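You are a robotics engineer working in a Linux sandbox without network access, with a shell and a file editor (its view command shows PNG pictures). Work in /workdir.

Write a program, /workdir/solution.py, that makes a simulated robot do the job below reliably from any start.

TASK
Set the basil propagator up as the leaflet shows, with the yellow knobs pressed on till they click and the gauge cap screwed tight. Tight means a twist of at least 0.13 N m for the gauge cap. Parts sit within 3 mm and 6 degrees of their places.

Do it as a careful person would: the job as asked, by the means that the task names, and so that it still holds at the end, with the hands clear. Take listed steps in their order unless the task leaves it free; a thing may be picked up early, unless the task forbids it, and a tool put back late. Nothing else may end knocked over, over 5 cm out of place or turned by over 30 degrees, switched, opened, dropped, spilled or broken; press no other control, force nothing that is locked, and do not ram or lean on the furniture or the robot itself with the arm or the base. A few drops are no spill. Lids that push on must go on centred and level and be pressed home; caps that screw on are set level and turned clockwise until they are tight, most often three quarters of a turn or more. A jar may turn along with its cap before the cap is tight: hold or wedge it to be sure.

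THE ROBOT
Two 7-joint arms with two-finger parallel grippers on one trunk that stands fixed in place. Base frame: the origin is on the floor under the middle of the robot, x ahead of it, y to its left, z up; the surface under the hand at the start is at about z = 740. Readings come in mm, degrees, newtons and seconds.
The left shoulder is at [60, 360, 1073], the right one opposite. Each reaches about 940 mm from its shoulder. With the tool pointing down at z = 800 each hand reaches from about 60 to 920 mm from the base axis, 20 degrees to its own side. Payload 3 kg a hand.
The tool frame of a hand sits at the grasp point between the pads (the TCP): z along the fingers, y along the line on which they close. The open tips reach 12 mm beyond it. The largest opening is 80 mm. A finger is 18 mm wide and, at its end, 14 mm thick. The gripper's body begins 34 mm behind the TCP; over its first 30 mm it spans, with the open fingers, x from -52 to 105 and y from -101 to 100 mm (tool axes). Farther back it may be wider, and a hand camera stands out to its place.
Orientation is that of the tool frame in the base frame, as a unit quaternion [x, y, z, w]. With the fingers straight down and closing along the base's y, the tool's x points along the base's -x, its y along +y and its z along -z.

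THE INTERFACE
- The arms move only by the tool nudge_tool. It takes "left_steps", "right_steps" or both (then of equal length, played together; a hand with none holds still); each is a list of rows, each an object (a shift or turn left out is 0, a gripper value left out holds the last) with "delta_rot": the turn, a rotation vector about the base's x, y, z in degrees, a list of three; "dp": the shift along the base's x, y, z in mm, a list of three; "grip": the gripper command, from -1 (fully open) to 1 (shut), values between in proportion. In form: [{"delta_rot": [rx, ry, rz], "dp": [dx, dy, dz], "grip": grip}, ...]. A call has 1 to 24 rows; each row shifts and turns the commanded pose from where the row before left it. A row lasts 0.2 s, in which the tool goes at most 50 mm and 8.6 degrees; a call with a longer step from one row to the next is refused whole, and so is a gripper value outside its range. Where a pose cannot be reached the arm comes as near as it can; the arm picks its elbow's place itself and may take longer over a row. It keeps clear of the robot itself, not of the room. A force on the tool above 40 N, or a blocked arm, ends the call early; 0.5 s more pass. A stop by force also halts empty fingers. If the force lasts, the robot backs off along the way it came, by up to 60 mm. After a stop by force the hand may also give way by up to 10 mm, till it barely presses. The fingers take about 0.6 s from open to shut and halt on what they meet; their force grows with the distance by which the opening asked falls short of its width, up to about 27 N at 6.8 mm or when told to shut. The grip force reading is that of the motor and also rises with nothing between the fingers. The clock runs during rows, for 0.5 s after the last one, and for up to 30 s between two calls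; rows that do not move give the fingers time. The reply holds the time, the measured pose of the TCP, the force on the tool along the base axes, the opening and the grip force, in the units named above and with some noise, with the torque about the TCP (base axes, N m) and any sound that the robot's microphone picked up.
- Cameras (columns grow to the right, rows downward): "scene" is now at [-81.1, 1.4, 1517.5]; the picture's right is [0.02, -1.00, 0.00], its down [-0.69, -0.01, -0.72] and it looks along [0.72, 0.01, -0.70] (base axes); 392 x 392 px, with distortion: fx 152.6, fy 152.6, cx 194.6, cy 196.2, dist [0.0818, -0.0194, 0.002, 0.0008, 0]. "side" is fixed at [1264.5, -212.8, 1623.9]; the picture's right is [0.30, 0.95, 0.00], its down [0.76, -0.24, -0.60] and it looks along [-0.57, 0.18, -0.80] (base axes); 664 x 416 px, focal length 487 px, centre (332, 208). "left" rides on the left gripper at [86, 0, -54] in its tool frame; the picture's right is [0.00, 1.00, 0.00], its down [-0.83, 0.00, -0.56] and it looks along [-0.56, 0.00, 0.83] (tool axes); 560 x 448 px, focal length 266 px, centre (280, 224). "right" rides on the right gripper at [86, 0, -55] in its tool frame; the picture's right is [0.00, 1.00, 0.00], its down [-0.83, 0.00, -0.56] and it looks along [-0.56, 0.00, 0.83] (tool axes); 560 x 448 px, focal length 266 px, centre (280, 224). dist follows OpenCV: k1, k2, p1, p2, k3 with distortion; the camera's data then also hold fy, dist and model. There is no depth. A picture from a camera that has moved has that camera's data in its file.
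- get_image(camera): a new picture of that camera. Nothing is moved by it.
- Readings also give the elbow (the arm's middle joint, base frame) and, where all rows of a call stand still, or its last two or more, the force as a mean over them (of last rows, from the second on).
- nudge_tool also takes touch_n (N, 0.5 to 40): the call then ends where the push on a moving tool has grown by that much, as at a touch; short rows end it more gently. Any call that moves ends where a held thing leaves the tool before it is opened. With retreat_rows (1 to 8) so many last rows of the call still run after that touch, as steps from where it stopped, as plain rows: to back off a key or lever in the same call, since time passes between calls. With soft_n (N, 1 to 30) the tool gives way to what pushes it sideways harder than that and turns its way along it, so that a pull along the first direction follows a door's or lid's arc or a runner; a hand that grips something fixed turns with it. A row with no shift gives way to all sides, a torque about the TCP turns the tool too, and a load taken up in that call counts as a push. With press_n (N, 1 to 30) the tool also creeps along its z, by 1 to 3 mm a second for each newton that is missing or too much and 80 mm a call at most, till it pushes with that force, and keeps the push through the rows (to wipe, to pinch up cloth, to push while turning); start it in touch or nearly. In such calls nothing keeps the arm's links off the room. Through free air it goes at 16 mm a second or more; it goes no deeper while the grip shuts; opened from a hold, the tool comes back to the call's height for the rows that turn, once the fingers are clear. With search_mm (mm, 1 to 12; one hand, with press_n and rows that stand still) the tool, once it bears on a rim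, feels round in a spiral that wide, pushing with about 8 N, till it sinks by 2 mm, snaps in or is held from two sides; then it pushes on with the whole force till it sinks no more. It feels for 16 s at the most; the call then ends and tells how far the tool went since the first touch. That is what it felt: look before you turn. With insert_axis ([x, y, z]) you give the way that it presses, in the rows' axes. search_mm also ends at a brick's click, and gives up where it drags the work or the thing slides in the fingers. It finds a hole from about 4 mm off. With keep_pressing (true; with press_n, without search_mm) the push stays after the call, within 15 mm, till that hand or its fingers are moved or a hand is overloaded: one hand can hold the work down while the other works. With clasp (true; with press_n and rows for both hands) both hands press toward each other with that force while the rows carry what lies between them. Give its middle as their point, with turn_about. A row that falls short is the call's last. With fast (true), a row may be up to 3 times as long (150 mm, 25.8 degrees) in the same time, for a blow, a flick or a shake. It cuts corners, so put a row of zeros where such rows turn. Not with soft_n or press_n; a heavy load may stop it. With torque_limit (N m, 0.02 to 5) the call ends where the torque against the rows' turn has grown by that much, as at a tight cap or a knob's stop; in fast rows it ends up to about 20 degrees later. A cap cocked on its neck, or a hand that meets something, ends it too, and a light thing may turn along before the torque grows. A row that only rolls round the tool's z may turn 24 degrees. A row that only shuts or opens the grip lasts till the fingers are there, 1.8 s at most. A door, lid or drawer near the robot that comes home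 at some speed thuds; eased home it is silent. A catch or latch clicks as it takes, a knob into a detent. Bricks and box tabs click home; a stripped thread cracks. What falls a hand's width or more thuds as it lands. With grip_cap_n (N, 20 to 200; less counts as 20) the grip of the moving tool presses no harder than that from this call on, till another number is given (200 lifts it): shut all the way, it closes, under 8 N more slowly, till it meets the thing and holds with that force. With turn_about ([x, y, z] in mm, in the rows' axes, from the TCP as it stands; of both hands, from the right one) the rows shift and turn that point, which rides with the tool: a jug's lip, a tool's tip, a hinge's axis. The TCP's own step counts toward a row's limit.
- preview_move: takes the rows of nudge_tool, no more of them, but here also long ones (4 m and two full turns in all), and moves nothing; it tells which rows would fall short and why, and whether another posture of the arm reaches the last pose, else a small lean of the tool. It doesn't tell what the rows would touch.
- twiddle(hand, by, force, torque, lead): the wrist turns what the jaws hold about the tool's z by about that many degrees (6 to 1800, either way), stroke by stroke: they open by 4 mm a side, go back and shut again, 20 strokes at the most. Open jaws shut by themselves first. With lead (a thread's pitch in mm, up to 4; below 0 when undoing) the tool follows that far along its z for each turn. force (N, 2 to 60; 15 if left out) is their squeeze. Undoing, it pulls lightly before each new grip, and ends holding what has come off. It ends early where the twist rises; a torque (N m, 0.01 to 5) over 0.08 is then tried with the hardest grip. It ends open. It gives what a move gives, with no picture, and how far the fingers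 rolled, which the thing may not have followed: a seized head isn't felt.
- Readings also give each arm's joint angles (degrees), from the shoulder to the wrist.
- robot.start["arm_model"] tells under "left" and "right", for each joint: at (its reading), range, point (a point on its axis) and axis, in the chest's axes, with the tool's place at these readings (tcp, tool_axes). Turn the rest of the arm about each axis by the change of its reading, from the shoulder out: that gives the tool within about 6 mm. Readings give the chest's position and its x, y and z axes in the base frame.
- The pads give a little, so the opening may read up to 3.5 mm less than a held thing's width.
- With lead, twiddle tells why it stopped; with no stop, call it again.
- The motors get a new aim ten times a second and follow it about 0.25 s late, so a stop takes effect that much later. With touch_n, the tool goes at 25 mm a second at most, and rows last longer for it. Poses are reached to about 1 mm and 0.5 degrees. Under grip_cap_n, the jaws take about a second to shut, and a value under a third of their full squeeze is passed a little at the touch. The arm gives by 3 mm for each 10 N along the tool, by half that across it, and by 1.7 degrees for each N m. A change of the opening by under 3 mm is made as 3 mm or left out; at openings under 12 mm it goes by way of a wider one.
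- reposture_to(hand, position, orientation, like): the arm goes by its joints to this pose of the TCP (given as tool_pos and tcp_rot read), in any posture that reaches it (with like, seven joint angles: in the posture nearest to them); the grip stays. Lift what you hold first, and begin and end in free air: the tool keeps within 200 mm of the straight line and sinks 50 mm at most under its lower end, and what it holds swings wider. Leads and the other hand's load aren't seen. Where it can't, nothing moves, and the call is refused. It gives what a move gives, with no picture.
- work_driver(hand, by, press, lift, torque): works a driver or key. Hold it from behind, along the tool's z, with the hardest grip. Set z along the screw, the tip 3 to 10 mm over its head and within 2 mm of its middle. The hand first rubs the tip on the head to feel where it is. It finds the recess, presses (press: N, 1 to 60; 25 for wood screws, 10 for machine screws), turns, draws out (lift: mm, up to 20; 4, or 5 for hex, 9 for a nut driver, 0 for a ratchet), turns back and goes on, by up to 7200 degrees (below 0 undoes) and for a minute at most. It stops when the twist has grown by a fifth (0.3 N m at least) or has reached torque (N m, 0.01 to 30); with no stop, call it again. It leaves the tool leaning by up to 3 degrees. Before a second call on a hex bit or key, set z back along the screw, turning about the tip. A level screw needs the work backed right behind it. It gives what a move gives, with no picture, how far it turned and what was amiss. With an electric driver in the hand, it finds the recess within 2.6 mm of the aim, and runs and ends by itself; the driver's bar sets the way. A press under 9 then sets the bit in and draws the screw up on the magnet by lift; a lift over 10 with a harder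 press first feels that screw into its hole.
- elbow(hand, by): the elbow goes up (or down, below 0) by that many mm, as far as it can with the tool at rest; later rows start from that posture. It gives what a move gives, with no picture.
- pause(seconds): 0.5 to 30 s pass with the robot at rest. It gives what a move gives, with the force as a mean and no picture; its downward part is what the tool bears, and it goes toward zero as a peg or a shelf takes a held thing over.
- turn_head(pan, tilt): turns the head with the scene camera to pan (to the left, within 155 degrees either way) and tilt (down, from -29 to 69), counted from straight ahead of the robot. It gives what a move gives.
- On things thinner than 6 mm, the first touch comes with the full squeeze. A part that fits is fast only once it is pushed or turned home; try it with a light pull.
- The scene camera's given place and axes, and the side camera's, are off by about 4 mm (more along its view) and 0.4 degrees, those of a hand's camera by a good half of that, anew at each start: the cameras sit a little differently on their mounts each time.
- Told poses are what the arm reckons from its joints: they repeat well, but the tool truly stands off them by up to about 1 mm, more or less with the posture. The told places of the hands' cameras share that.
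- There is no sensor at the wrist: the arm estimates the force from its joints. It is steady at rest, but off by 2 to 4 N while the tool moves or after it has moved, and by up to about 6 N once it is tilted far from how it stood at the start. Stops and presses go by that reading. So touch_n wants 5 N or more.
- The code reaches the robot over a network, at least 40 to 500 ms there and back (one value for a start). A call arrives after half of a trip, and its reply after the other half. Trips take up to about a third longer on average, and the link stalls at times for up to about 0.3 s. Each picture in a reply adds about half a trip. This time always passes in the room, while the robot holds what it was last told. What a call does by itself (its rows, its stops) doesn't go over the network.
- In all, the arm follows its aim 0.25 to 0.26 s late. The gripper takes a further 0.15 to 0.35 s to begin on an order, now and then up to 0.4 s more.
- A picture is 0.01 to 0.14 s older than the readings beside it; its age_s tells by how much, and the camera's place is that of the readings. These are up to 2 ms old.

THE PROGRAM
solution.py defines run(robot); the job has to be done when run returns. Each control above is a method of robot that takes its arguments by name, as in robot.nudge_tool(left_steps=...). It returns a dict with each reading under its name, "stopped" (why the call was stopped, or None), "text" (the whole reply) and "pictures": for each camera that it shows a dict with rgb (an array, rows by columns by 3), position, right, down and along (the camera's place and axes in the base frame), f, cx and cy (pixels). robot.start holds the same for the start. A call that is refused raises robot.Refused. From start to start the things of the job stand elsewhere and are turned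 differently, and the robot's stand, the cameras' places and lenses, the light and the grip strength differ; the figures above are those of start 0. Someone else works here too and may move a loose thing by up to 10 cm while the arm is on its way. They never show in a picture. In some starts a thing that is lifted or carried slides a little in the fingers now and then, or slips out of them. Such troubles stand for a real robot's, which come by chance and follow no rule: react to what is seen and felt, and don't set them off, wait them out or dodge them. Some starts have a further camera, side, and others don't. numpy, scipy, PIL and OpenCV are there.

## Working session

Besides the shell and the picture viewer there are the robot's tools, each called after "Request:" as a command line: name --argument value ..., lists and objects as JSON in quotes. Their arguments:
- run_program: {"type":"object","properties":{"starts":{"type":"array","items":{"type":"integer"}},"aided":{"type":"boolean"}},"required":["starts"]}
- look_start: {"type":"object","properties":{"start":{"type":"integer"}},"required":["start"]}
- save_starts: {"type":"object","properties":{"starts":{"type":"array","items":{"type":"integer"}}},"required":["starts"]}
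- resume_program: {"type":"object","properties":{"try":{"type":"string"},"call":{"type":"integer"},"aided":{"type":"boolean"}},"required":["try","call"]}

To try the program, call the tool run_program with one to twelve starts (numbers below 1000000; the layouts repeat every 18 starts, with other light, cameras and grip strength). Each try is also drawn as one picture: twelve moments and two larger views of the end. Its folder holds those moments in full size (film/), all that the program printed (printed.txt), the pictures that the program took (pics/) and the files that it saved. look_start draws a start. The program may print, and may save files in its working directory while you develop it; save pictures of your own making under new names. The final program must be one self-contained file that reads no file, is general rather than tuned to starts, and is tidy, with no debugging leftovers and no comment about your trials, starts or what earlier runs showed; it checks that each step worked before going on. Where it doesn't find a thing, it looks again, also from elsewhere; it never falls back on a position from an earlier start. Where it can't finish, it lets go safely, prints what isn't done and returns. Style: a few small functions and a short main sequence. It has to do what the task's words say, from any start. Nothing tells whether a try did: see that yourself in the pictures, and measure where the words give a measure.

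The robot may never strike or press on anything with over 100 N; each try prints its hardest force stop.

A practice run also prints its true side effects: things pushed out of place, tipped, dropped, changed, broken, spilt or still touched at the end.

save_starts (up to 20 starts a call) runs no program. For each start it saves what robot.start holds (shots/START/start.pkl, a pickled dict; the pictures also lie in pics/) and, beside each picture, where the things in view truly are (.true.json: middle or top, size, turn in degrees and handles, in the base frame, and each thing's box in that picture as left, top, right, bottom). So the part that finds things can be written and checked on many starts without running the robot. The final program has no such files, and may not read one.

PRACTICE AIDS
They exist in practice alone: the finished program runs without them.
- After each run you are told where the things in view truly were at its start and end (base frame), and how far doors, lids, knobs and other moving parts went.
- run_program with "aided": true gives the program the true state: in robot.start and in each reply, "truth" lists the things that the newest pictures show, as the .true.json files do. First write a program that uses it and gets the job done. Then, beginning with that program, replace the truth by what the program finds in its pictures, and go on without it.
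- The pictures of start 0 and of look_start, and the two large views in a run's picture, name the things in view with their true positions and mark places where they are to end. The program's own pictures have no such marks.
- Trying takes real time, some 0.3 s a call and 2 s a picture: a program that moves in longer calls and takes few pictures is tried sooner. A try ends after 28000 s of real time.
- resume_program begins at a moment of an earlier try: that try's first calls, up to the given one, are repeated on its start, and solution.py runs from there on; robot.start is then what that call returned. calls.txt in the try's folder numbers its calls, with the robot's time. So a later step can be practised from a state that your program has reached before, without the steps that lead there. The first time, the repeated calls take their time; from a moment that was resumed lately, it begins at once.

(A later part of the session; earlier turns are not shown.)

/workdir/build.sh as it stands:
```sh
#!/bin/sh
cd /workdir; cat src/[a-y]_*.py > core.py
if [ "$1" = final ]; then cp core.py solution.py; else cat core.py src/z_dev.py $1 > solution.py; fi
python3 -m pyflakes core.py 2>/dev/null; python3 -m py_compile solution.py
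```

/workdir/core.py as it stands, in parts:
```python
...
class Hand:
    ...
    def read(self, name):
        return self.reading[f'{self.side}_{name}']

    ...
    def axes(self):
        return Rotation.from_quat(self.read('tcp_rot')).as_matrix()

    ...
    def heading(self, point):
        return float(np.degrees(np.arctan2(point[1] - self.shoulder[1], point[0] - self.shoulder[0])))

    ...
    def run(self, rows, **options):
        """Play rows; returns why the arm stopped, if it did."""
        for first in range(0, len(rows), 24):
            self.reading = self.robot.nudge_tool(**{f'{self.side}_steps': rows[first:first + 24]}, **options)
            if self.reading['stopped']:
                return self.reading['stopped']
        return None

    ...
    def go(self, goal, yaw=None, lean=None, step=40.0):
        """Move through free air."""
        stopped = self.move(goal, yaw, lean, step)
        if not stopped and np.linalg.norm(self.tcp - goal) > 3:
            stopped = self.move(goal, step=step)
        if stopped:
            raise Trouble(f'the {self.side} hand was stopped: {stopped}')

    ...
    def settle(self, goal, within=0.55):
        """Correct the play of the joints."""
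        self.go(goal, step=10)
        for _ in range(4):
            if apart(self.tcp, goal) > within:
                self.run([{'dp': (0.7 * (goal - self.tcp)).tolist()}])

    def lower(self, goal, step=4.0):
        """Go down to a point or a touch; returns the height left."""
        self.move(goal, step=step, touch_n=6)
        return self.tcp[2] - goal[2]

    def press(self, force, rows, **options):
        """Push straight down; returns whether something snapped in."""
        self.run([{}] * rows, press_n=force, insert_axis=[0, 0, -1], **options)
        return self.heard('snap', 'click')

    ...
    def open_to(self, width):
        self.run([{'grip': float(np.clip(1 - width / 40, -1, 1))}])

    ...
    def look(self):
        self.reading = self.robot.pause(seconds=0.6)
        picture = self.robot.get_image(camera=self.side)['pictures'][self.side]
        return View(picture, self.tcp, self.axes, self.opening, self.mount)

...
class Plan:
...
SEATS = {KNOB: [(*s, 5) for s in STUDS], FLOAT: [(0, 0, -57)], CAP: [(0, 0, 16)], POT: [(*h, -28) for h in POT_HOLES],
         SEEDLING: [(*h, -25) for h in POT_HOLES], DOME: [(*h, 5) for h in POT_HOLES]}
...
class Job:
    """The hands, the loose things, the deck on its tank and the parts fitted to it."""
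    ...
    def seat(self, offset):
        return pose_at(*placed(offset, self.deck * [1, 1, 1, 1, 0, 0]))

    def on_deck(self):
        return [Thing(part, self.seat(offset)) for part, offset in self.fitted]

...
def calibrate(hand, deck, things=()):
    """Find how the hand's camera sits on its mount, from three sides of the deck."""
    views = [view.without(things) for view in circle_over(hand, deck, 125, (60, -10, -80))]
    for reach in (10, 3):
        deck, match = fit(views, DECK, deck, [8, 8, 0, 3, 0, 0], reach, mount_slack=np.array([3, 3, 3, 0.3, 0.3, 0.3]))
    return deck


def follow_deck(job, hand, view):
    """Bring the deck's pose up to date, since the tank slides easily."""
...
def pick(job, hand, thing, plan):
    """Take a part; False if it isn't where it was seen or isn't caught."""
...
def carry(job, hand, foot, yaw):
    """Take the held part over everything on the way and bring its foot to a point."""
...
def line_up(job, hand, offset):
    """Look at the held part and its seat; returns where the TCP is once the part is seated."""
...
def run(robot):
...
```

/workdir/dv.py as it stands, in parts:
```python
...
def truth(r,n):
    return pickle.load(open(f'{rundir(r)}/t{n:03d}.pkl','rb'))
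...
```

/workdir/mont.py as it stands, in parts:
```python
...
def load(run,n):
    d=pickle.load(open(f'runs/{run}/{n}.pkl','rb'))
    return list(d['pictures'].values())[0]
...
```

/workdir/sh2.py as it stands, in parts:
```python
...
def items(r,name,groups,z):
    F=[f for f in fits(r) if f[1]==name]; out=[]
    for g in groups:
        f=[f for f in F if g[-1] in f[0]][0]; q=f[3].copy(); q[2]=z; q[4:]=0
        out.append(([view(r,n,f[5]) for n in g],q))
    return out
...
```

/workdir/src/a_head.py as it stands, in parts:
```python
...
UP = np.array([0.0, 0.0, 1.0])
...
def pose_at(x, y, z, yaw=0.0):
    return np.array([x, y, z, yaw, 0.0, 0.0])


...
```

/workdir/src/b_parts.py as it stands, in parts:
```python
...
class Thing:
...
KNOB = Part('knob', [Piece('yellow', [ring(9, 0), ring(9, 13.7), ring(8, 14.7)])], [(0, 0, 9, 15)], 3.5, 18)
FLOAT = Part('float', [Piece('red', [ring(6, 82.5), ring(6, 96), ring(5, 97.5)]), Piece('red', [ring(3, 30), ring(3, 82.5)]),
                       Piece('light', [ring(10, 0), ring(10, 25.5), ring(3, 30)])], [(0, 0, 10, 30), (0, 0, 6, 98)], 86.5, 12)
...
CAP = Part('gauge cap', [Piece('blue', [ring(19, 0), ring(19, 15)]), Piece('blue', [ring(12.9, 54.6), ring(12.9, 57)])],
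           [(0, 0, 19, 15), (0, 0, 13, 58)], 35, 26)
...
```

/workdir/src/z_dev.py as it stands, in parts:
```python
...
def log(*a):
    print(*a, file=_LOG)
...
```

```bash
cd /workdir; grep -n "INSTALL" -A1 runs/012*/log.txt | grep -A1 -E "gauge|float" | cut -c1-150; grep -n "INSTALL gauge" -B4 runs/012*/log.txt | cut -c1-150; cat tp.py; ls shots | head -30 | tr '\n' ' '; python3 - <<'E'
import json
t=json.load(open('/workdir/shots/0/pics/000_side.true.json')) if __import__('os').path.exists('/workdir/shots/0/pics/000_side.true.json') else None
print(str(t)[:900])
E
```

```text
71:INSTALL knob (-103, -68, 5) Plan(lean=18, pick_yaw=np.float64(-26.724302068950085), place_yaw=np.float64(-31.04762442506999), gap=np.float64(11.548
72-#69 111.5 nudge l n1  [631.6, -96.4, 898.0] F [-0.4, 1.0, -1.1] Tz 0.1 w 27.2 
--
106:INSTALL knob (-103, 68, 5) Plan(lean=0, pick_yaw=np.float64(24.89242680315177), place_yaw=np.float64(-47.925594827624906), gap=np.float64(10.23042
107-#98 148.2 nudge l n1  [697.6, -199.5, 865.0] F [1.2, 0.9, -0.1] Tz -0.08 w 26.9 
--
140:INSTALL knob (103, -68, 5) Plan(lean=0, pick_yaw=np.float64(-9.403300423158864), place_yaw=np.float64(-28.79848858454009), gap=np.float64(14.02756
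141-#126 183.7 nudge l n1  [562.6, -197.8, 862.3] F [0.2, 0.8, -1.1] Tz 0.09 w 26.9 
--
179:INSTALL knob (103, 68, 5) Plan(lean=23, pick_yaw=np.float64(-6.845708807830835), place_yaw=np.float64(-35.05943785751028), gap=np.float64(0.0)) [9
180-#159 221.5 nudge l n1  [698.6, 7.1, 863.5] F [-0.5, 1.2, 0.5] Tz 0.05 w 21.1 
--
243:INSTALL float (0, 0, -57) Plan(lean=0, pick_yaw=np.float64(-13.605099326535063), place_yaw=np.float64(-38.33933873445346), gap=np.float64(2.499999
244-#215 285.2 nudge l n1  [555.1, 12.0, 862.1] F [0.8, 1.3, 0.3] Tz -0.15 w 21.4 
--
274:INSTALL gauge cap (0, 0, 16) Plan(lean=6, pick_yaw=np.float64(-15.25390275238512), place_yaw=np.float64(-38.53312418019369), gap=np.float64(50.0))
275-#242 319.7 nudge l n1  [631.9, -95.5, 886.5] F [0.7, 1.2, 0.0] Tz 0.04 w 35.4 
--
347:INSTALL pot (53, -41, -28) Plan(lean=0, pick_yaw=np.float64(3.383228746871675), place_yaw=np.float64(7.034037932405049), gap=np.float64(8.00000000
348-#284 438.4 nudge r n1  [632.0, -93.4, 924.4] F [0.1, 1.7, 0.7] Tz 0.05 w 59.8 
--
381:INSTALL pot (-53, -41, -28) Plan(lean=0, pick_yaw=np.float64(-15.81059781667469), place_yaw=np.float64(-20.83719053401632), gap=np.float64(7.86418
382-#314 474.2 nudge r n1  [676.8, -44.2, 864.5] F [0.2, 0.2, 0.1] Tz -0.03 w 59.8 
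--
411:INSTALL pot (53, 41, -28) Plan(lean=0, pick_yaw=np.float64(5.209061121775045), place_yaw=np.float64(81.10007855470269), gap=np.float64(7.719266000
412-#340 505.3 nudge r n1  [665.2, -149.4, 861.9] F [-2.1, 2.2, 0.6] Tz -0.03 w 59.8 
--
446:INSTALL pot (-53, 41, -28) Plan(lean=6, pick_yaw=np.float64(42.72597753268659), place_yaw=np.float64(2.595199262384817), gap=np.float64(14.4110997
447-#371 539.1 nudge r n1  [596.6, -38.2, 892.9] F [-1.2, 1.9, -1.2] Tz 0.07 w 60.5 
--
480:INSTALL seedling (53, -41, -25) Plan(lean=0, pick_yaw=np.float64(-3.055226655484109), place_yaw=np.float64(27.02155909585145), gap=np.float64(1.49
481-#401 573.3 nudge r n1  [579.0, -141.6, 895.7] F [-0.2, 1.8, 2.1] Tz -0.03 w 42.8 
--
516:INSTALL seedling (-53, -41, -25) Plan(lean=0, pick_yaw=np.float64(-3.1064297368840728), place_yaw=np.float64(-10.992029699987945), gap=np.float64(
517-#432 609.7 nudge r n1  [675.2, -49.6, 887.2] F [-1.2, 1.1, 2.0] Tz -0.02 w 42.5 
--
549:INSTALL seedling (53, 41, -25) Plan(lean=0, pick_yaw=np.float64(-3.1424751482729905), place_yaw=np.float64(71.17451136720864), gap=np.float64(1.5)
550-#460 644.2 nudge r n1  [660.5, -152.8, 874.0] F [-2.4, 2.1, -0.2] Tz 0.03 w 43.5 
--
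580:INSTALL seedling (-53, 41, -25) Plan(lean=0, pick_yaw=np.float64(-3.149768948020461), place_yaw=np.float64(22.751896056086633), gap=np.float64(1.5
581-#486 677.8 nudge r n1  [593.2, -37.0, 874.4] F [0.2, 0.2, 1.2] Tz 0.08 w 43.2 
270-#239 317.2 nudge l n4  [631.9, -95.3, 886.9] F [0.8, 1.3, 0.0] Tz 0.05 w 21.1 
271-  look 50 left tcp [631.9 -95.5 886.5] yaw -38 lean 0 w 21.1
272-  fit deck v[50] -> [631.7 -95.4 800.   90.6   0.   -0. ] d [-0.2  0.3 -0.2 -0.   0.   0. ] m 0.94 
273-  fit float v[50] -> [631.7 -95.7 740.1   0.    0.    0. ] d [-0.1 -0.3 -2.9  0.   0.   0. ] m 0.33 
274:INSTALL gauge cap (0, 0, 16) Plan(lean=6, pick_yaw=np.float64(-15.25390275238512), place_yaw=np.float64(-38.53312418019369), gap=np.float64(50.0))
from tv import *
import os
class Fake:
    start=pickle.load(open('shots/0/start.pkl','rb'))
L=Hand(Fake,'left');R=Hand(Fake,'right')
A=(540,960,80,480)
if not os.path.exists('v/lay.pkl'):
    D={}
    for s in range(100,118):
        vs=[lv(s,'L0'),lv(s,'L1')]
        D[s%18]=([p for p,m in detect(vs,KNOB,744,A,4)[:4]],detect(vs,FLOAT,747,A)[0][0],detect(vs,CAP,744,A)[0][0])
    pickle.dump(D,open('v/lay.pkl','wb'))
D=pickle.load(open('v/lay.pkl','rb'))
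for l in range(18):
    kn,fl,cap=D[l]
    T=truth(l); dk=[t for t in T if 'deck' in t['name']][0]['centre']; pt=min([t['centre'] for t in T if 'pot' in t['name']])
    tank=pose_at(min(dk[0]-102,pt[0]-52)+80,dk[1]-288,740,90)
    out=[]
    base=[Thing(HOLDER,fl),Thing(TANK,tank),Thing(DECK,tank+[0,0,60,0,0,0])]
    for k in kn:
        o=f'({k[0]-dk[0]:.0f},{k[1]-dk[1]:.0f})'
        for extra in ([Thing(FLOAT,fl),Thing(CAP,cap)],[Thing(FLOAT,fl)],[Thing(CAP,cap)],[]):
            P=plan_transfer(L,KNOB,k,pose_at(*placed([103,68,65],tank)),base+extra)
            o+=f' l{P.lean}g{P.gap:.0f}'
            if P.gap>5 and abs(P.lean)<20: break
        out.append(o)
    print(l,f'F({fl[0]-dk[0]:.0f},{fl[1]-dk[1]:.0f}) C({cap[0]-dk[0]:.0f},{cap[1]-dk[1]:.0f})',' | '.join(out))
0 1 10 11 12 13 14 15 16 17 2 3 4 5 6 7 8 9 {'time_s': 0.0, 'things': [{'name': 'propagator tank', 'centre': [698.0, -28.0, 778.0], 'size': [230.0, 160.0, 76.0], 'yaw': -175.0, 'tilt': 0, 'foot_top_z': [740.0, 816.0], 'box': [283, 166, 393, 284]}, {'name': 'planting deck', 'centre': [670.0, 291.0, 758.0], 'size': [230.0, 160.0, 28.0], 'yaw': -90.0, 'tilt': 0, 'foot_top_z': [744.0, 772.0], 'box': [404, 150, 525, 226]}, {'name': 'level float', 'centre': [850.0, 341.0, 796.0], 'size': [20.0, 20.0, 98.0], 'yaw': -90.0, 'tilt': 0, 'foot_top_z': [747.0, 845.0], 'box': [519, 213, 540, 243]}, {'name': 'seedling pot', 'centre': [633.0, -224.0, 766.0], 'size': [51.0, 51.0, 45.0], 'yaw': -89.0, 'tilt': 0, 'foot_top_z': [744.0, 789.0], 'box': [226, 208, 251, 237]}, {'name': 'basil seedling', 'centre': [635.0, -306.0, 780.0], 'size': [34.0, 34.0, 73.0], 'yaw': -179.0, 'tilt': 0, 'foot_top_z': [744.0, 817.0], 'box': [191, 215, 211, 245]}, {'nam
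```

```bash
cd /workdir; mkdir -p x; cat > x/e1.py <<'E'
def _run(robot):
    job = Job(robot); left, right = job.left, job.right
    job.deck = pose_at(631.7, -95.4, 800, 90.6)
    job.fitted = [(KNOB, o) for o in SEATS[KNOB]] + [(FLOAT, SEATS[FLOAT][0])]
    left.go(left.tcp + 40 * UP)
    job.deck = calibrate(left, job.deck, job.on_deck())
    cap = Thing(CAP, pose_at(835, 148.5, 744)); job.loose = [cap]
    pick(job, left, cap, Plan(0, -15, -38, 50))
    offset = SEATS[CAP][0]
    carry(job, left, job.seat(offset)[:3] + 38 * UP, -38)
    goal = line_up(job, left, offset)
    left.settle(goal + 28 * UP)
    left.lower(goal - 1.5 * UP)
    log('short', left.tcp - goal)
    left.look()
    def tw(**k):
        left.reading = robot.twiddle(hand='left', **k)
        left.yaw = float(np.degrees(np.arctan2(-left.axes[1, 0], -left.axes[0, 0])))
        log(left.reading['text'].split('tilt')[-1][15:], left.yaw)
        follow_deck(job, left, left.look())
    tw(by=900, force=15, torque=0.08, lead=3)
    left.go(left.tcp, left.heading(left.tcp) + 60)
    left.reading = robot.pause(seconds=1); log(left.read('torque'))
    left.open_to(0)
    left.reading = robot.pause(seconds=1); log(left.read('torque'))
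    left.press(12, 5, keep_pressing=True)
    log(left.reading['text'])
    for i in range(40):
        left.run([{'delta_rot': [0, 0, -3]}, {}, {}], press_n=12, insert_axis=[0, 0, -1], keep_pressing=True)
        left.yaw = float(np.degrees(np.arctan2(-left.axes[1, 0], -left.axes[0, 0])))
        log('   yaw', round(left.yaw, 1), left.read('torque'))
        if i % 5 == 4: follow_deck(job, left, left.look())
        if abs(left.read('torque')[2]) > 0.9: break
    left.open_to(40)
    left.reading = robot.pause(seconds=1); log(left.read('torque'))
    left.look()
E
./build.sh x/e1.py
```

```text
(no output)
```

Request:
resume_program --try "012_start9" --call 241 --aided true

```text
start 9: the program ran to its end; ended at 500 s after 105 calls; force stops 0; side effects: herb knob0 on the floor; herb gauge is still touched; picture: runs/013_start9/film.png
truly, at the start (base frame, mm): propagator tank middle [761.0, -92.0, 778.0], turned -162.0 degrees; planting deck middle [653.0, 192.0, 758.0], turned -88.0 degrees; level float middle [831.0, 248.0, 796.0], turned -88.0 degrees; seedling pot middle [625.0, -309.0, 766.0], turned -94.0 degrees; basil seedling middle [620.0, -391.0, 780.0], turned 176.0 degrees; clear dome middle [615.0, -476.0, 776.0], turned -94.0 degrees; seedling pot middle [703.0, -314.0, 766.0], turned -94.0 degrees; basil seedling middle [698.0, -396.0, 780.0], turned -149.0 degrees; clear dome middle [692.0, -481.0, 776.0], turned -94.0 degrees; seedling pot middle [781.0, -319.0, 766.0], turned -94.0 degrees; basil seedling middle [776.0, -401.0, 780.0], turned -114.0 degrees; clear dome middle [770.0, -485.0, 776.0], turned -94.0 degrees; seedling pot middle [858.0, -324.0, 766.0], turned -94.0 degrees; basil seedling middle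 [853.0, -405.0, 780.0], turned -79.0 degrees; clear dome middle [848.0, -490.0, 776.0], turned -94.0 degrees; locking knob middle [908.0, 258.0, 747.0], turned 150.0 degrees
truly, at the end (base frame, mm): propagator tank middle [645.0, -74.0, 778.0], turned -95.0 degrees; planting deck middle [646.0, -74.0, 814.0], turned -95.0 degrees; level float middle [642.0, -75.0, 793.0], turned -123.0 degrees; seedling pot middle [625.0, -309.0, 766.0], turned -94.0 degrees; basil seedling middle [620.0, -391.0, 780.0], turned 176.0 degrees; clear dome middle [615.0, -476.0, 776.0], turned -94.0 degrees; seedling pot middle [703.0, -314.0, 766.0], turned -94.0 degrees; basil seedling middle [698.0, -396.0, 780.0], turned -149.0 degrees; clear dome middle [692.0, -481.0, 776.0], turned -94.0 degrees; seedling pot middle [781.0, -319.0, 766.0], turned -94.0 degrees; basil seedling middle [776.0, -401.0, 780.0], turned -114.0 degrees; clear dome middle [770.0, -485.0, 776.0], turned -94.0 degrees; seedling pot middle [858.0, -324.0, 766.0], turned -94.0 degrees; basil seedling middle [853.0, -405.0, 780.0], turned -79.0 degrees; clear dome middle [848.0, -490.0, 776.0], turned -94.0 degrees; locking knob middle [680.0, -215.0, 9.0], turned -161.0 degrees
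```

```bash
cd /workdir; sed -n '/^short/,$p' runs/013*/log.txt | grep -v -E "^(left|right)_|^chest|^head|^clock|^  look" | sed -e "s/{'press_n.*}//" | cut -c1-200
```

```text
short [0.3 0.4 5.7]
#37 424.0 twidd l n0 {'by': 900, 'force': 15, 'torque': 0.08, 'lead': 3} [628.1, -93.1, 863.5] F [0.2, 2.2, 0.3] Tz 0.0 w 40.8 fingers rolled: 677.0|strokes: 6|stopped: the twist at the wrist rose to 

fingers rolled: 677.0
strokes: 6
stopped: the twist at the wrist rose to the torque asked for -145.0851061271565
  fit deck v[9] -> [629.4 -93.3 798.6  88.8   0.    0. ] d [-1.8  1.9 -1.4 -1.3  0.   0. ] m 0.57 
#40 430.6 nudge l n24  [627.8, -93.3, 863.5] F [-0.3, 1.9, 0.7] Tz 0.01 w 40.8 
#41 433.6 nudge l n12  [627.9, -93.0, 863.3] F [-1.3, 0.8, -0.4] Tz -0.02 w 40.8 
#42 435.2 pause r n0 {'seconds': 1} [470.5, -419.9, 980.2] F [-2.4, 1.5, 0.6] Tz 0.02 w 29.9 
[0.03, -0.1, -0.02]
#43 436.3 nudge l n1  [627.9, -93.0, 863.3] F [-1.2, 0.9, -0.4] Tz -0.04 w 26.2 
#44 437.9 pause r n0 {'seconds': 1} [470.5, -419.9, 980.2] F [-2.4, 1.5, 0.7] Tz 0.02 w 29.9 
[0.05, -0.07, -0.06]
#45 439.4 nudge l n5  [628.2, -93.3, 863.3] F [-5.5, 4.4, 11.4] Tz -0.07 w 26.2 
left joints allow a turn about the tool's z of: [290.0, -80.0]
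#46 440.6 nudge l n3  [628.6, -93.8, 863.1] F [-0.5, 3.6, 12.0] Tz 0.09 w 25.8 
   yaw 18.8 [0.08, 0.26, 0.09]
#47 441.8 nudge l n3  [628.7, -93.9, 863.0] F [-1.4, 3.3, 11.5] Tz 0.15 w 25.8 
   yaw 15.7 [0.11, 0.32, 0.15]
#48 442.9 nudge l n3  [628.7, -93.9, 863.0] F [-1.5, 3.2, 13.4] Tz 0.27 w 25.8 
   yaw 13.1 [0.18, 0.39, 0.27]
#49 444.1 nudge l n3  [628.7, -93.9, 863.0] F [-1.4, 3.0, 12.5] Tz 0.19 w 25.8 
   yaw 9.6 [0.24, 0.25, 0.19]
#50 445.2 nudge l n3  [628.8, -94.0, 862.9] F [-2.1, 3.9, 13.3] Tz 0.14 w 25.8 
   yaw 7.1 [0.08, 0.21, 0.14]
  fit deck v[10] -> [629.6 -94.  800.1  88.9   0.    0. ] d [ 0.2 -0.7  1.5  0.1  0.   0. ] m 0.97 
#53 447.7 nudge l n3  [629.0, -94.1, 862.9] F [1.2, 1.4, 10.7] Tz 0.21 w 25.8 
   yaw 3.9 [-0.11, 0.12, 0.21]
#54 448.9 nudge l n3  [629.1, -94.2, 862.9] F [-1.7, 2.9, 12.8] Tz 0.41 w 25.8 
   yaw 1.4 [-0.06, 0.19, 0.41]
#55 450.0 nudge l n3  [628.7, -93.8, 862.7] F [-2.3, 4.1, 12.7] Tz 0.58 w 26.5 
   yaw -1.5 [-0.09, 0.12, 0.58]
#56 451.2 nudge l n3  [629.0, -94.1, 862.6] F [-2.8, 2.8, 12.4] Tz 0.62 w 26.9 
   yaw -4.5 [-0.07, 0.21, 0.62]
#57 452.4 nudge l n3  [629.6, -94.2, 862.5] F [0.8, 1.1, 11.3] Tz 0.59 w 27.2 
   yaw -7.5 [-0.2, 0.11, 0.59]
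  fit deck v[11] -> [629.7 -94.3 800.1  87.8   0.    0. ] d [ 0.1 -0.3  0.1 -1.1  0.   0. ] m 0.98 
#60 454.8 nudge l n3  [630.1, -94.3, 862.4] F [3.1, -1.2, 11.6] Tz 0.54 w 27.5 
   yaw -10.4 [-0.18, 0.22, 0.54]
#61 456.0 nudge l n3  [630.2, -94.5, 862.4] F [3.7, -0.2, 12.1] Tz 0.35 w 27.5 
   yaw -13.6 [-0.19, 0.33, 0.35]
#62 457.2 nudge l n3  [630.6, -94.7, 862.3] F [4.0, -1.4, 11.9] Tz 0.52 w 27.9 
   yaw -16.6 [-0.18, 0.2, 0.52]
#63 458.3 nudge l n3  [630.9, -94.7, 862.2] F [3.1, 0.1, 13.4] Tz 0.42 w 27.9 
   yaw -19.5 [-0.17, 0.23, 0.42]
#64 459.5 nudge l n3  [631.0, -95.0, 862.2] F [3.9, 0.4, 12.5] Tz 0.45 w 27.9 
   yaw -22.4 [-0.23, 0.22, 0.45]
  fit deck v[12] -> [628.  -93.8 800.   87.1   0.    0. ] d [-1.7  0.5 -0.2 -0.7  0.   0. ] m 0.96 
#67 462.0 nudge l n3  [630.4, -95.1, 862.1] F [2.2, 0.1, 12.2] Tz 0.25 w 27.9 
   yaw -25.5 [-0.3, 0.16, 0.25]
#68 463.1 nudge l n3  [630.3, -95.1, 862.4] F [3.3, -3.4, 11.2] Tz 0.09 w 27.5 
   yaw -28.9 [0.0, 0.09, 0.09]
#69 464.3 nudge l n3  [629.9, -95.2, 862.4] F [1.0, -0.2, 12.9] Tz 0.3 w 27.5 
   yaw -32.0 [-0.14, 0.17, 0.3]
#70 465.5 nudge l n3  [629.9, -95.5, 862.4] F [4.3, -2.1, 10.9] Tz 0.29 w 26.9 
   yaw -35.3 [0.0, 0.27, 0.29]
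#71 466.7 nudge l n3  [629.5, -96.1, 862.4] F [1.4, -0.6, 12.3] Tz 0.13 w 26.5 
   yaw -38.2 [0.06, 0.38, 0.13]
  fit deck v[13] -> [624.6 -90.9 799.8  86.2   0.    0. ] d [-3.4  2.9 -0.1 -1.   0.   0. ] m 0.94 
#74 469.2 nudge l n3  [629.5, -96.5, 862.3] F [2.1, -2.6, 12.6] Tz 0.21 w 26.2 
   yaw -41.1 [0.05, 0.59, 0.21]
#75 470.3 nudge l n3  [629.8, -96.8, 862.4] F [4.0, -4.7, 12.9] Tz 0.36 w 25.8 
   yaw -44.0 [0.16, 0.37, 0.36]
#76 471.5 nudge l n3  [629.0, -96.7, 862.4] F [0.8, -2.8, 13.4] Tz 0.27 w 25.8 
   yaw -46.9 [0.07, 0.21, 0.27]
#77 472.6 nudge l n3  [628.6, -96.7, 862.4] F [2.1, -3.0, 11.9] Tz 0.5 w 25.8 
   yaw -49.5 [-0.02, 0.29, 0.5]
#78 473.8 nudge l n3  [628.5, -96.9, 862.0] F [1.5, -4.4, 12.1] Tz 0.25 w 25.8 
   yaw -52.9 [-0.03, 0.3, 0.25]
  fit deck v[14] -> [623.1 -89.  799.8  85.1   0.    0. ] d [-1.5  1.8 -0.  -1.1  0.   0. ] m 0.84 
#81 476.3 nudge l n3  [629.0, -95.9, 861.8] F [0.5, -1.3, 12.0] Tz 0.32 w 25.8 
   yaw -55.7 [-0.27, 0.16, 0.32]
#82 477.4 nudge l n3  [628.6, -96.3, 861.5] F [-0.9, -2.8, 11.8] Tz 0.25 w 25.8 
   yaw -59.1 [-0.07, 0.4, 0.25]
#83 478.6 nudge l n3  [628.3, -97.4, 861.3] F [0.8, -4.0, 11.6] Tz -0.08 w 25.2 
   yaw -62.6 [-0.18, 0.29, -0.08]
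#84 479.8 nudge l n3  [627.9, -97.7, 861.2] F [-0.4, -5.6, 12.1] Tz -0.01 w 24.5 
   yaw -65.7 [-0.35, 0.19, -0.01]
#85 481.0 nudge l n3  [627.5, -97.6, 861.2] F [-1.0, -4.3, 11.8] Tz 0.07 w 23.8 
   yaw -68.2 [-0.24, 0.13, 0.07]
  fit deck v[15] -> [623.8 -85.  799.4  84.4   0.    0. ] d [ 0.7  4.  -0.4 -0.7  0.   0. ] m 0.59 
#88 483.4 nudge l n3  [627.0, -98.1, 861.1] F [-2.2, -5.5, 11.9] Tz 0.1 w 23.5 
   yaw -71.2 [-0.15, 0.24, 0.1]
#89 484.6 nudge l n3  [626.8, -98.3, 861.0] F [-2.5, -4.6, 12.0] Tz 0.13 w 22.8 
   yaw -74.6 [0.02, 0.35, 0.13]
#90 485.8 nudge l n3  [626.7, -98.0, 861.0] F [-2.8, -4.1, 11.9] Tz 0.06 w 22.4 
   yaw -77.4 [0.07, 0.5, 0.06]
#91 486.9 nudge l n3  [626.7, -97.7, 860.9] F [-3.2, -4.1, 12.0] Tz 0.02 w 22.1 
   yaw -80.2 [0.05, 0.44, 0.02]
#92 488.1 nudge l n3  [627.7, -95.8, 860.8] F [-1.1, -2.9, 11.7] Tz 0.15 w 22.1 
   yaw -83.0 [0.26, 0.32, 0.15]
  fit deck v[16] -> [626.9 -80.1 798.4  83.1   0.    0. ] d [ 3.2  4.9 -1.  -1.4  0.   0. ] m 0.47 
#95 490.4 nudge l n3  [626.6, -93.8, 855.6] F [0.1, 1.8, 0.3] Tz -0.08 w 0.0 stopped in row 3 (left hand): the held thing left the tool; the commanded pose is now the measured one
   yaw -86.4 [-0.11, 0.17, -0.08]
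#96 491.6 nudge l n3  [627.3, -93.8, 843.2] F [-1.2, 1.1, 4.7] Tz -0.09 w 0.0 
   yaw -89.4 [0.05, 0.27, -0.09]
#97 492.8 nudge l n3  [627.7, -95.0, 843.1] F [-3.7, 3.5, 10.6] Tz -0.05 w 0.0 
   yaw -92.4 [0.01, 0.29, -0.05]
#98 493.9 nudge l n3  [627.4, -95.2, 843.1] F [-1.7, 1.6, 11.9] Tz -0.02 w 0.0 
   yaw -95.1 [0.03, 0.34, -0.02]
#99 495.1 nudge l n3  [627.2, -95.4, 843.1] F [-4.3, 2.8, 11.2] Tz 0.07 w 0.0 
   yaw -98.1 [-0.04, 0.16, 0.07]
  fit deck v[17] -> [628.4 -74.3 799.   84.    0.    0. ] d [1.5 5.8 0.6 1.  0.  0. ] m 0.34 
#102 497.6 nudge l n1  [627.6, -95.7, 843.1] F [-3.6, 2.1, 10.2] Tz -0.09 w 39.4 
#103 499.1 pause r n0 {'seconds': 1} [470.2, -419.8, 980.4] F [-1.5, 1.5, 0.4] Tz 0.03 w 29.9 
[-0.2, -0.02, -0.1]
```

```bash
cd /workdir; python3 - <<'E'
from dv import *
for n in range(6,19):
    try: T=truth('013',n)
    except Exception as e: print(n,e); continue
    T=T['things'] if isinstance(T,dict) else T
    print(n,[(t['name'][:9],t['centre'],t['yaw'],t['tilt']) for t in T if 'gauge' in t['name'] or 'deck' in t['name']], [ (k,v) for t in T if 'gauge' in t['name'] for k,v in t.items() if k not in('name','centre','yaw','tilt','box')])
E
python3 dv.py 013 3 0.8 8r 9r 10r 11r 14r 17r
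```

```text
6 [('planting ', [631.0, -95.0, 814.0], -89.0, 0)] []
7 [('planting ', [631.0, -95.0, 814.0], -89.0, 0)] []
8 [('planting ', [631.0, -95.0, 814.0], -90.0, 0)] []
9 [('planting ', [628.0, -93.0, 814.0], -90.0, 0)] []
10 [('planting ', [629.0, -94.0, 814.0], -91.0, 0)] []
11 [('planting ', [629.0, -94.0, 814.0], -92.0, 0)] []
12 [('planting ', [627.0, -94.0, 814.0], -92.0, 0)] []
13 [('planting ', [624.0, -91.0, 814.0], -93.0, 0)] []
14 [('planting ', [622.0, -89.0, 814.0], -94.0, 0)] []
15 [('planting ', [623.0, -85.0, 814.0], -95.0, 0)] []
16 [('planting ', [625.0, -80.0, 814.0], -96.0, 0)] []
17 [('planting ', [628.0, -71.0, 814.0], -95.0, 0)] []
18 [('planting ', [646.0, -74.0, 814.0], -95.0, 0)] []
```

View /workdir/v/m.png

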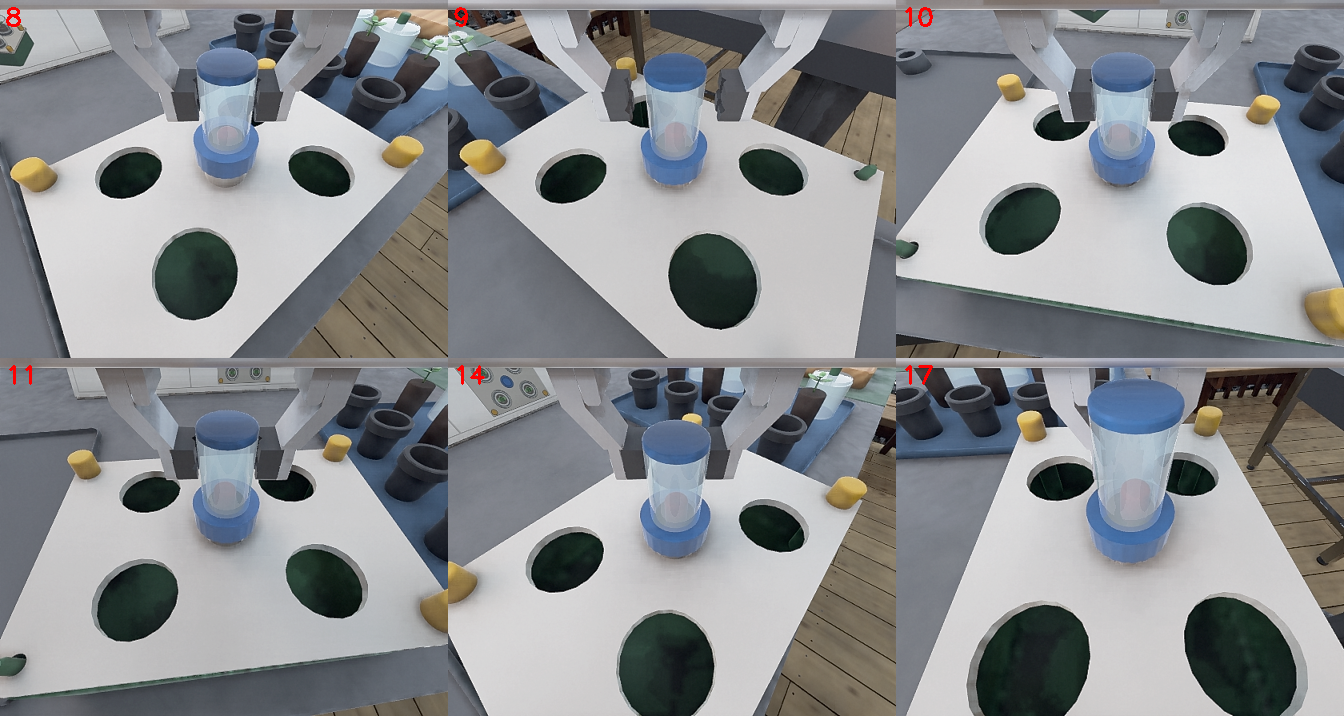

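```bash
cd /workdir; cat tv.py | head -30; python3 - <<'E'
import pickle,cv2,numpy as np
ims=[]
for s in range(18):
    st=pickle.load(open(f'shots/{s}/start.pkl','rb'))
    if 'side' not in st['pictures']: continue
    p=st['pictures']['side']
    xs,ys=np.meshgrid(np.arange(1100,500,-2.5),np.arange(600,-600,-2.5),indexing='ij')
    P=np.stack([xs,ys,np.full_like(xs,740)],-1)-p['position']
    q=P@np.array([p['right'],p['down'],p['along']]).T
    uv=(q[...,:2]/q[...,2:]*p['f']+[p['cx'],p['cy']]).astype(np.float32)
    im=cv2.remap(p['rgb'][:,:,::-1].copy(),uv,None,cv2.INTER_LINEAR)
    for x in (900,950,1000): cv2.line(im,(0,int((1100-x)/2.5)),(30,int((1100-x)/2.5)),(0,0,255),1); cv2.line(im,(230,int((1100-x)/2.5)),(250,int((1100-x)/2.5)),(0,0,255),1)
    cv2.putText(im,str(s),(5,20),0,0.7,(0,255,255),2)
    ims.append(im)
print(len(ims))
ims=ims[:12]
while len(ims)%3: ims.append(ims[0]*0)
cv2.imwrite('v/m.png',np.vstack([np.hstack(ims[i:i+3]) for i in range(0,len(ims),3)]))
E
```

```text
import glob,json,pickle,time,sys
from core import *
np.set_printoptions(precision=1,suppress=True,linewidth=170)
def mkview(p,opening=80,mount=None,cam=(86,0,-54.5)):
    A=np.array([p['right'],p['down'],p['along']]).T
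    T=np.array([[0,1,0],[-0.8267,0,-0.5627],[-0.5627,0,0.8267]]).T
    R=A@T.T; tcp=p['position']-R@np.array(cam)
    return View(p,tcp,R,opening,np.zeros(6) if mount is None else mount)
def lv(s,n):
    d=glob.glob(f'runs/00[67]_start{s}')[0]
    return mkview(list(pickle.load(open(f'{d}/{n}.pkl','rb'))['pictures'].values())[0])
def truth(l):
    th={}
    for f in glob.glob(f'shots/{l}/pics/*.true.json'):
        for t in json.load(open(f))['things']: th[(t['name'],tuple(t['centre']))]=t
    return list(th.values())
def draw(view,items,s=2,gain=0.8):
    im=cv2.resize((255*(view.picture['rgb'][:,:,::-1]/255.)**gain).astype(np.uint8),None,fx=s,fy=s,interpolation=cv2.INTER_CUBIC)
    for part,pose in items:
        P,N,E,W=find_edges(view,part,pose,2)
        for q,e,w in zip(view.project(placed(P,pose)),E,W):
            ok=w>0.5 and np.linalg.norm(q-e)<1
            cv2.circle(im,tuple(np.int32((q+.5)*s)),1,(0,255,0) if ok else (0,0,255),-1)
    return im[::-1,::-1].copy()
NAMES={'tank':'propagator tank','deck':'planting deck','knob':'locking knob','float':'level float','pot':'seedling pot','seedling':'basil seedling','dome':'clear dome','gauge cap':''}
if __name__=='__main__':
    L=(540,960,80,520);Rr=(520,940,-600,-100)
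    for part,z,area,cnt,names in [(TANK,740,(580,920,-200,120),1,['R2','R0']),(DECK,744,(580,800,100,400),1,['L0']),(KNOB,744,L,4,['L0','L1']),(FLOAT,747,L,1,['L0','L1']),(CAP,744,L,1,['L0','L1']),(POT,744,Rr,4,['R0','R1']),(SEEDLING,744,Rr,4,['R0','R1']),(DOME,744,Rr,4,['R0','R1'])]:
        if len(sys.argv)>1 and part.name not in sys.argv[1:]: continue
        print(part.name); t0=time.time()
18
```

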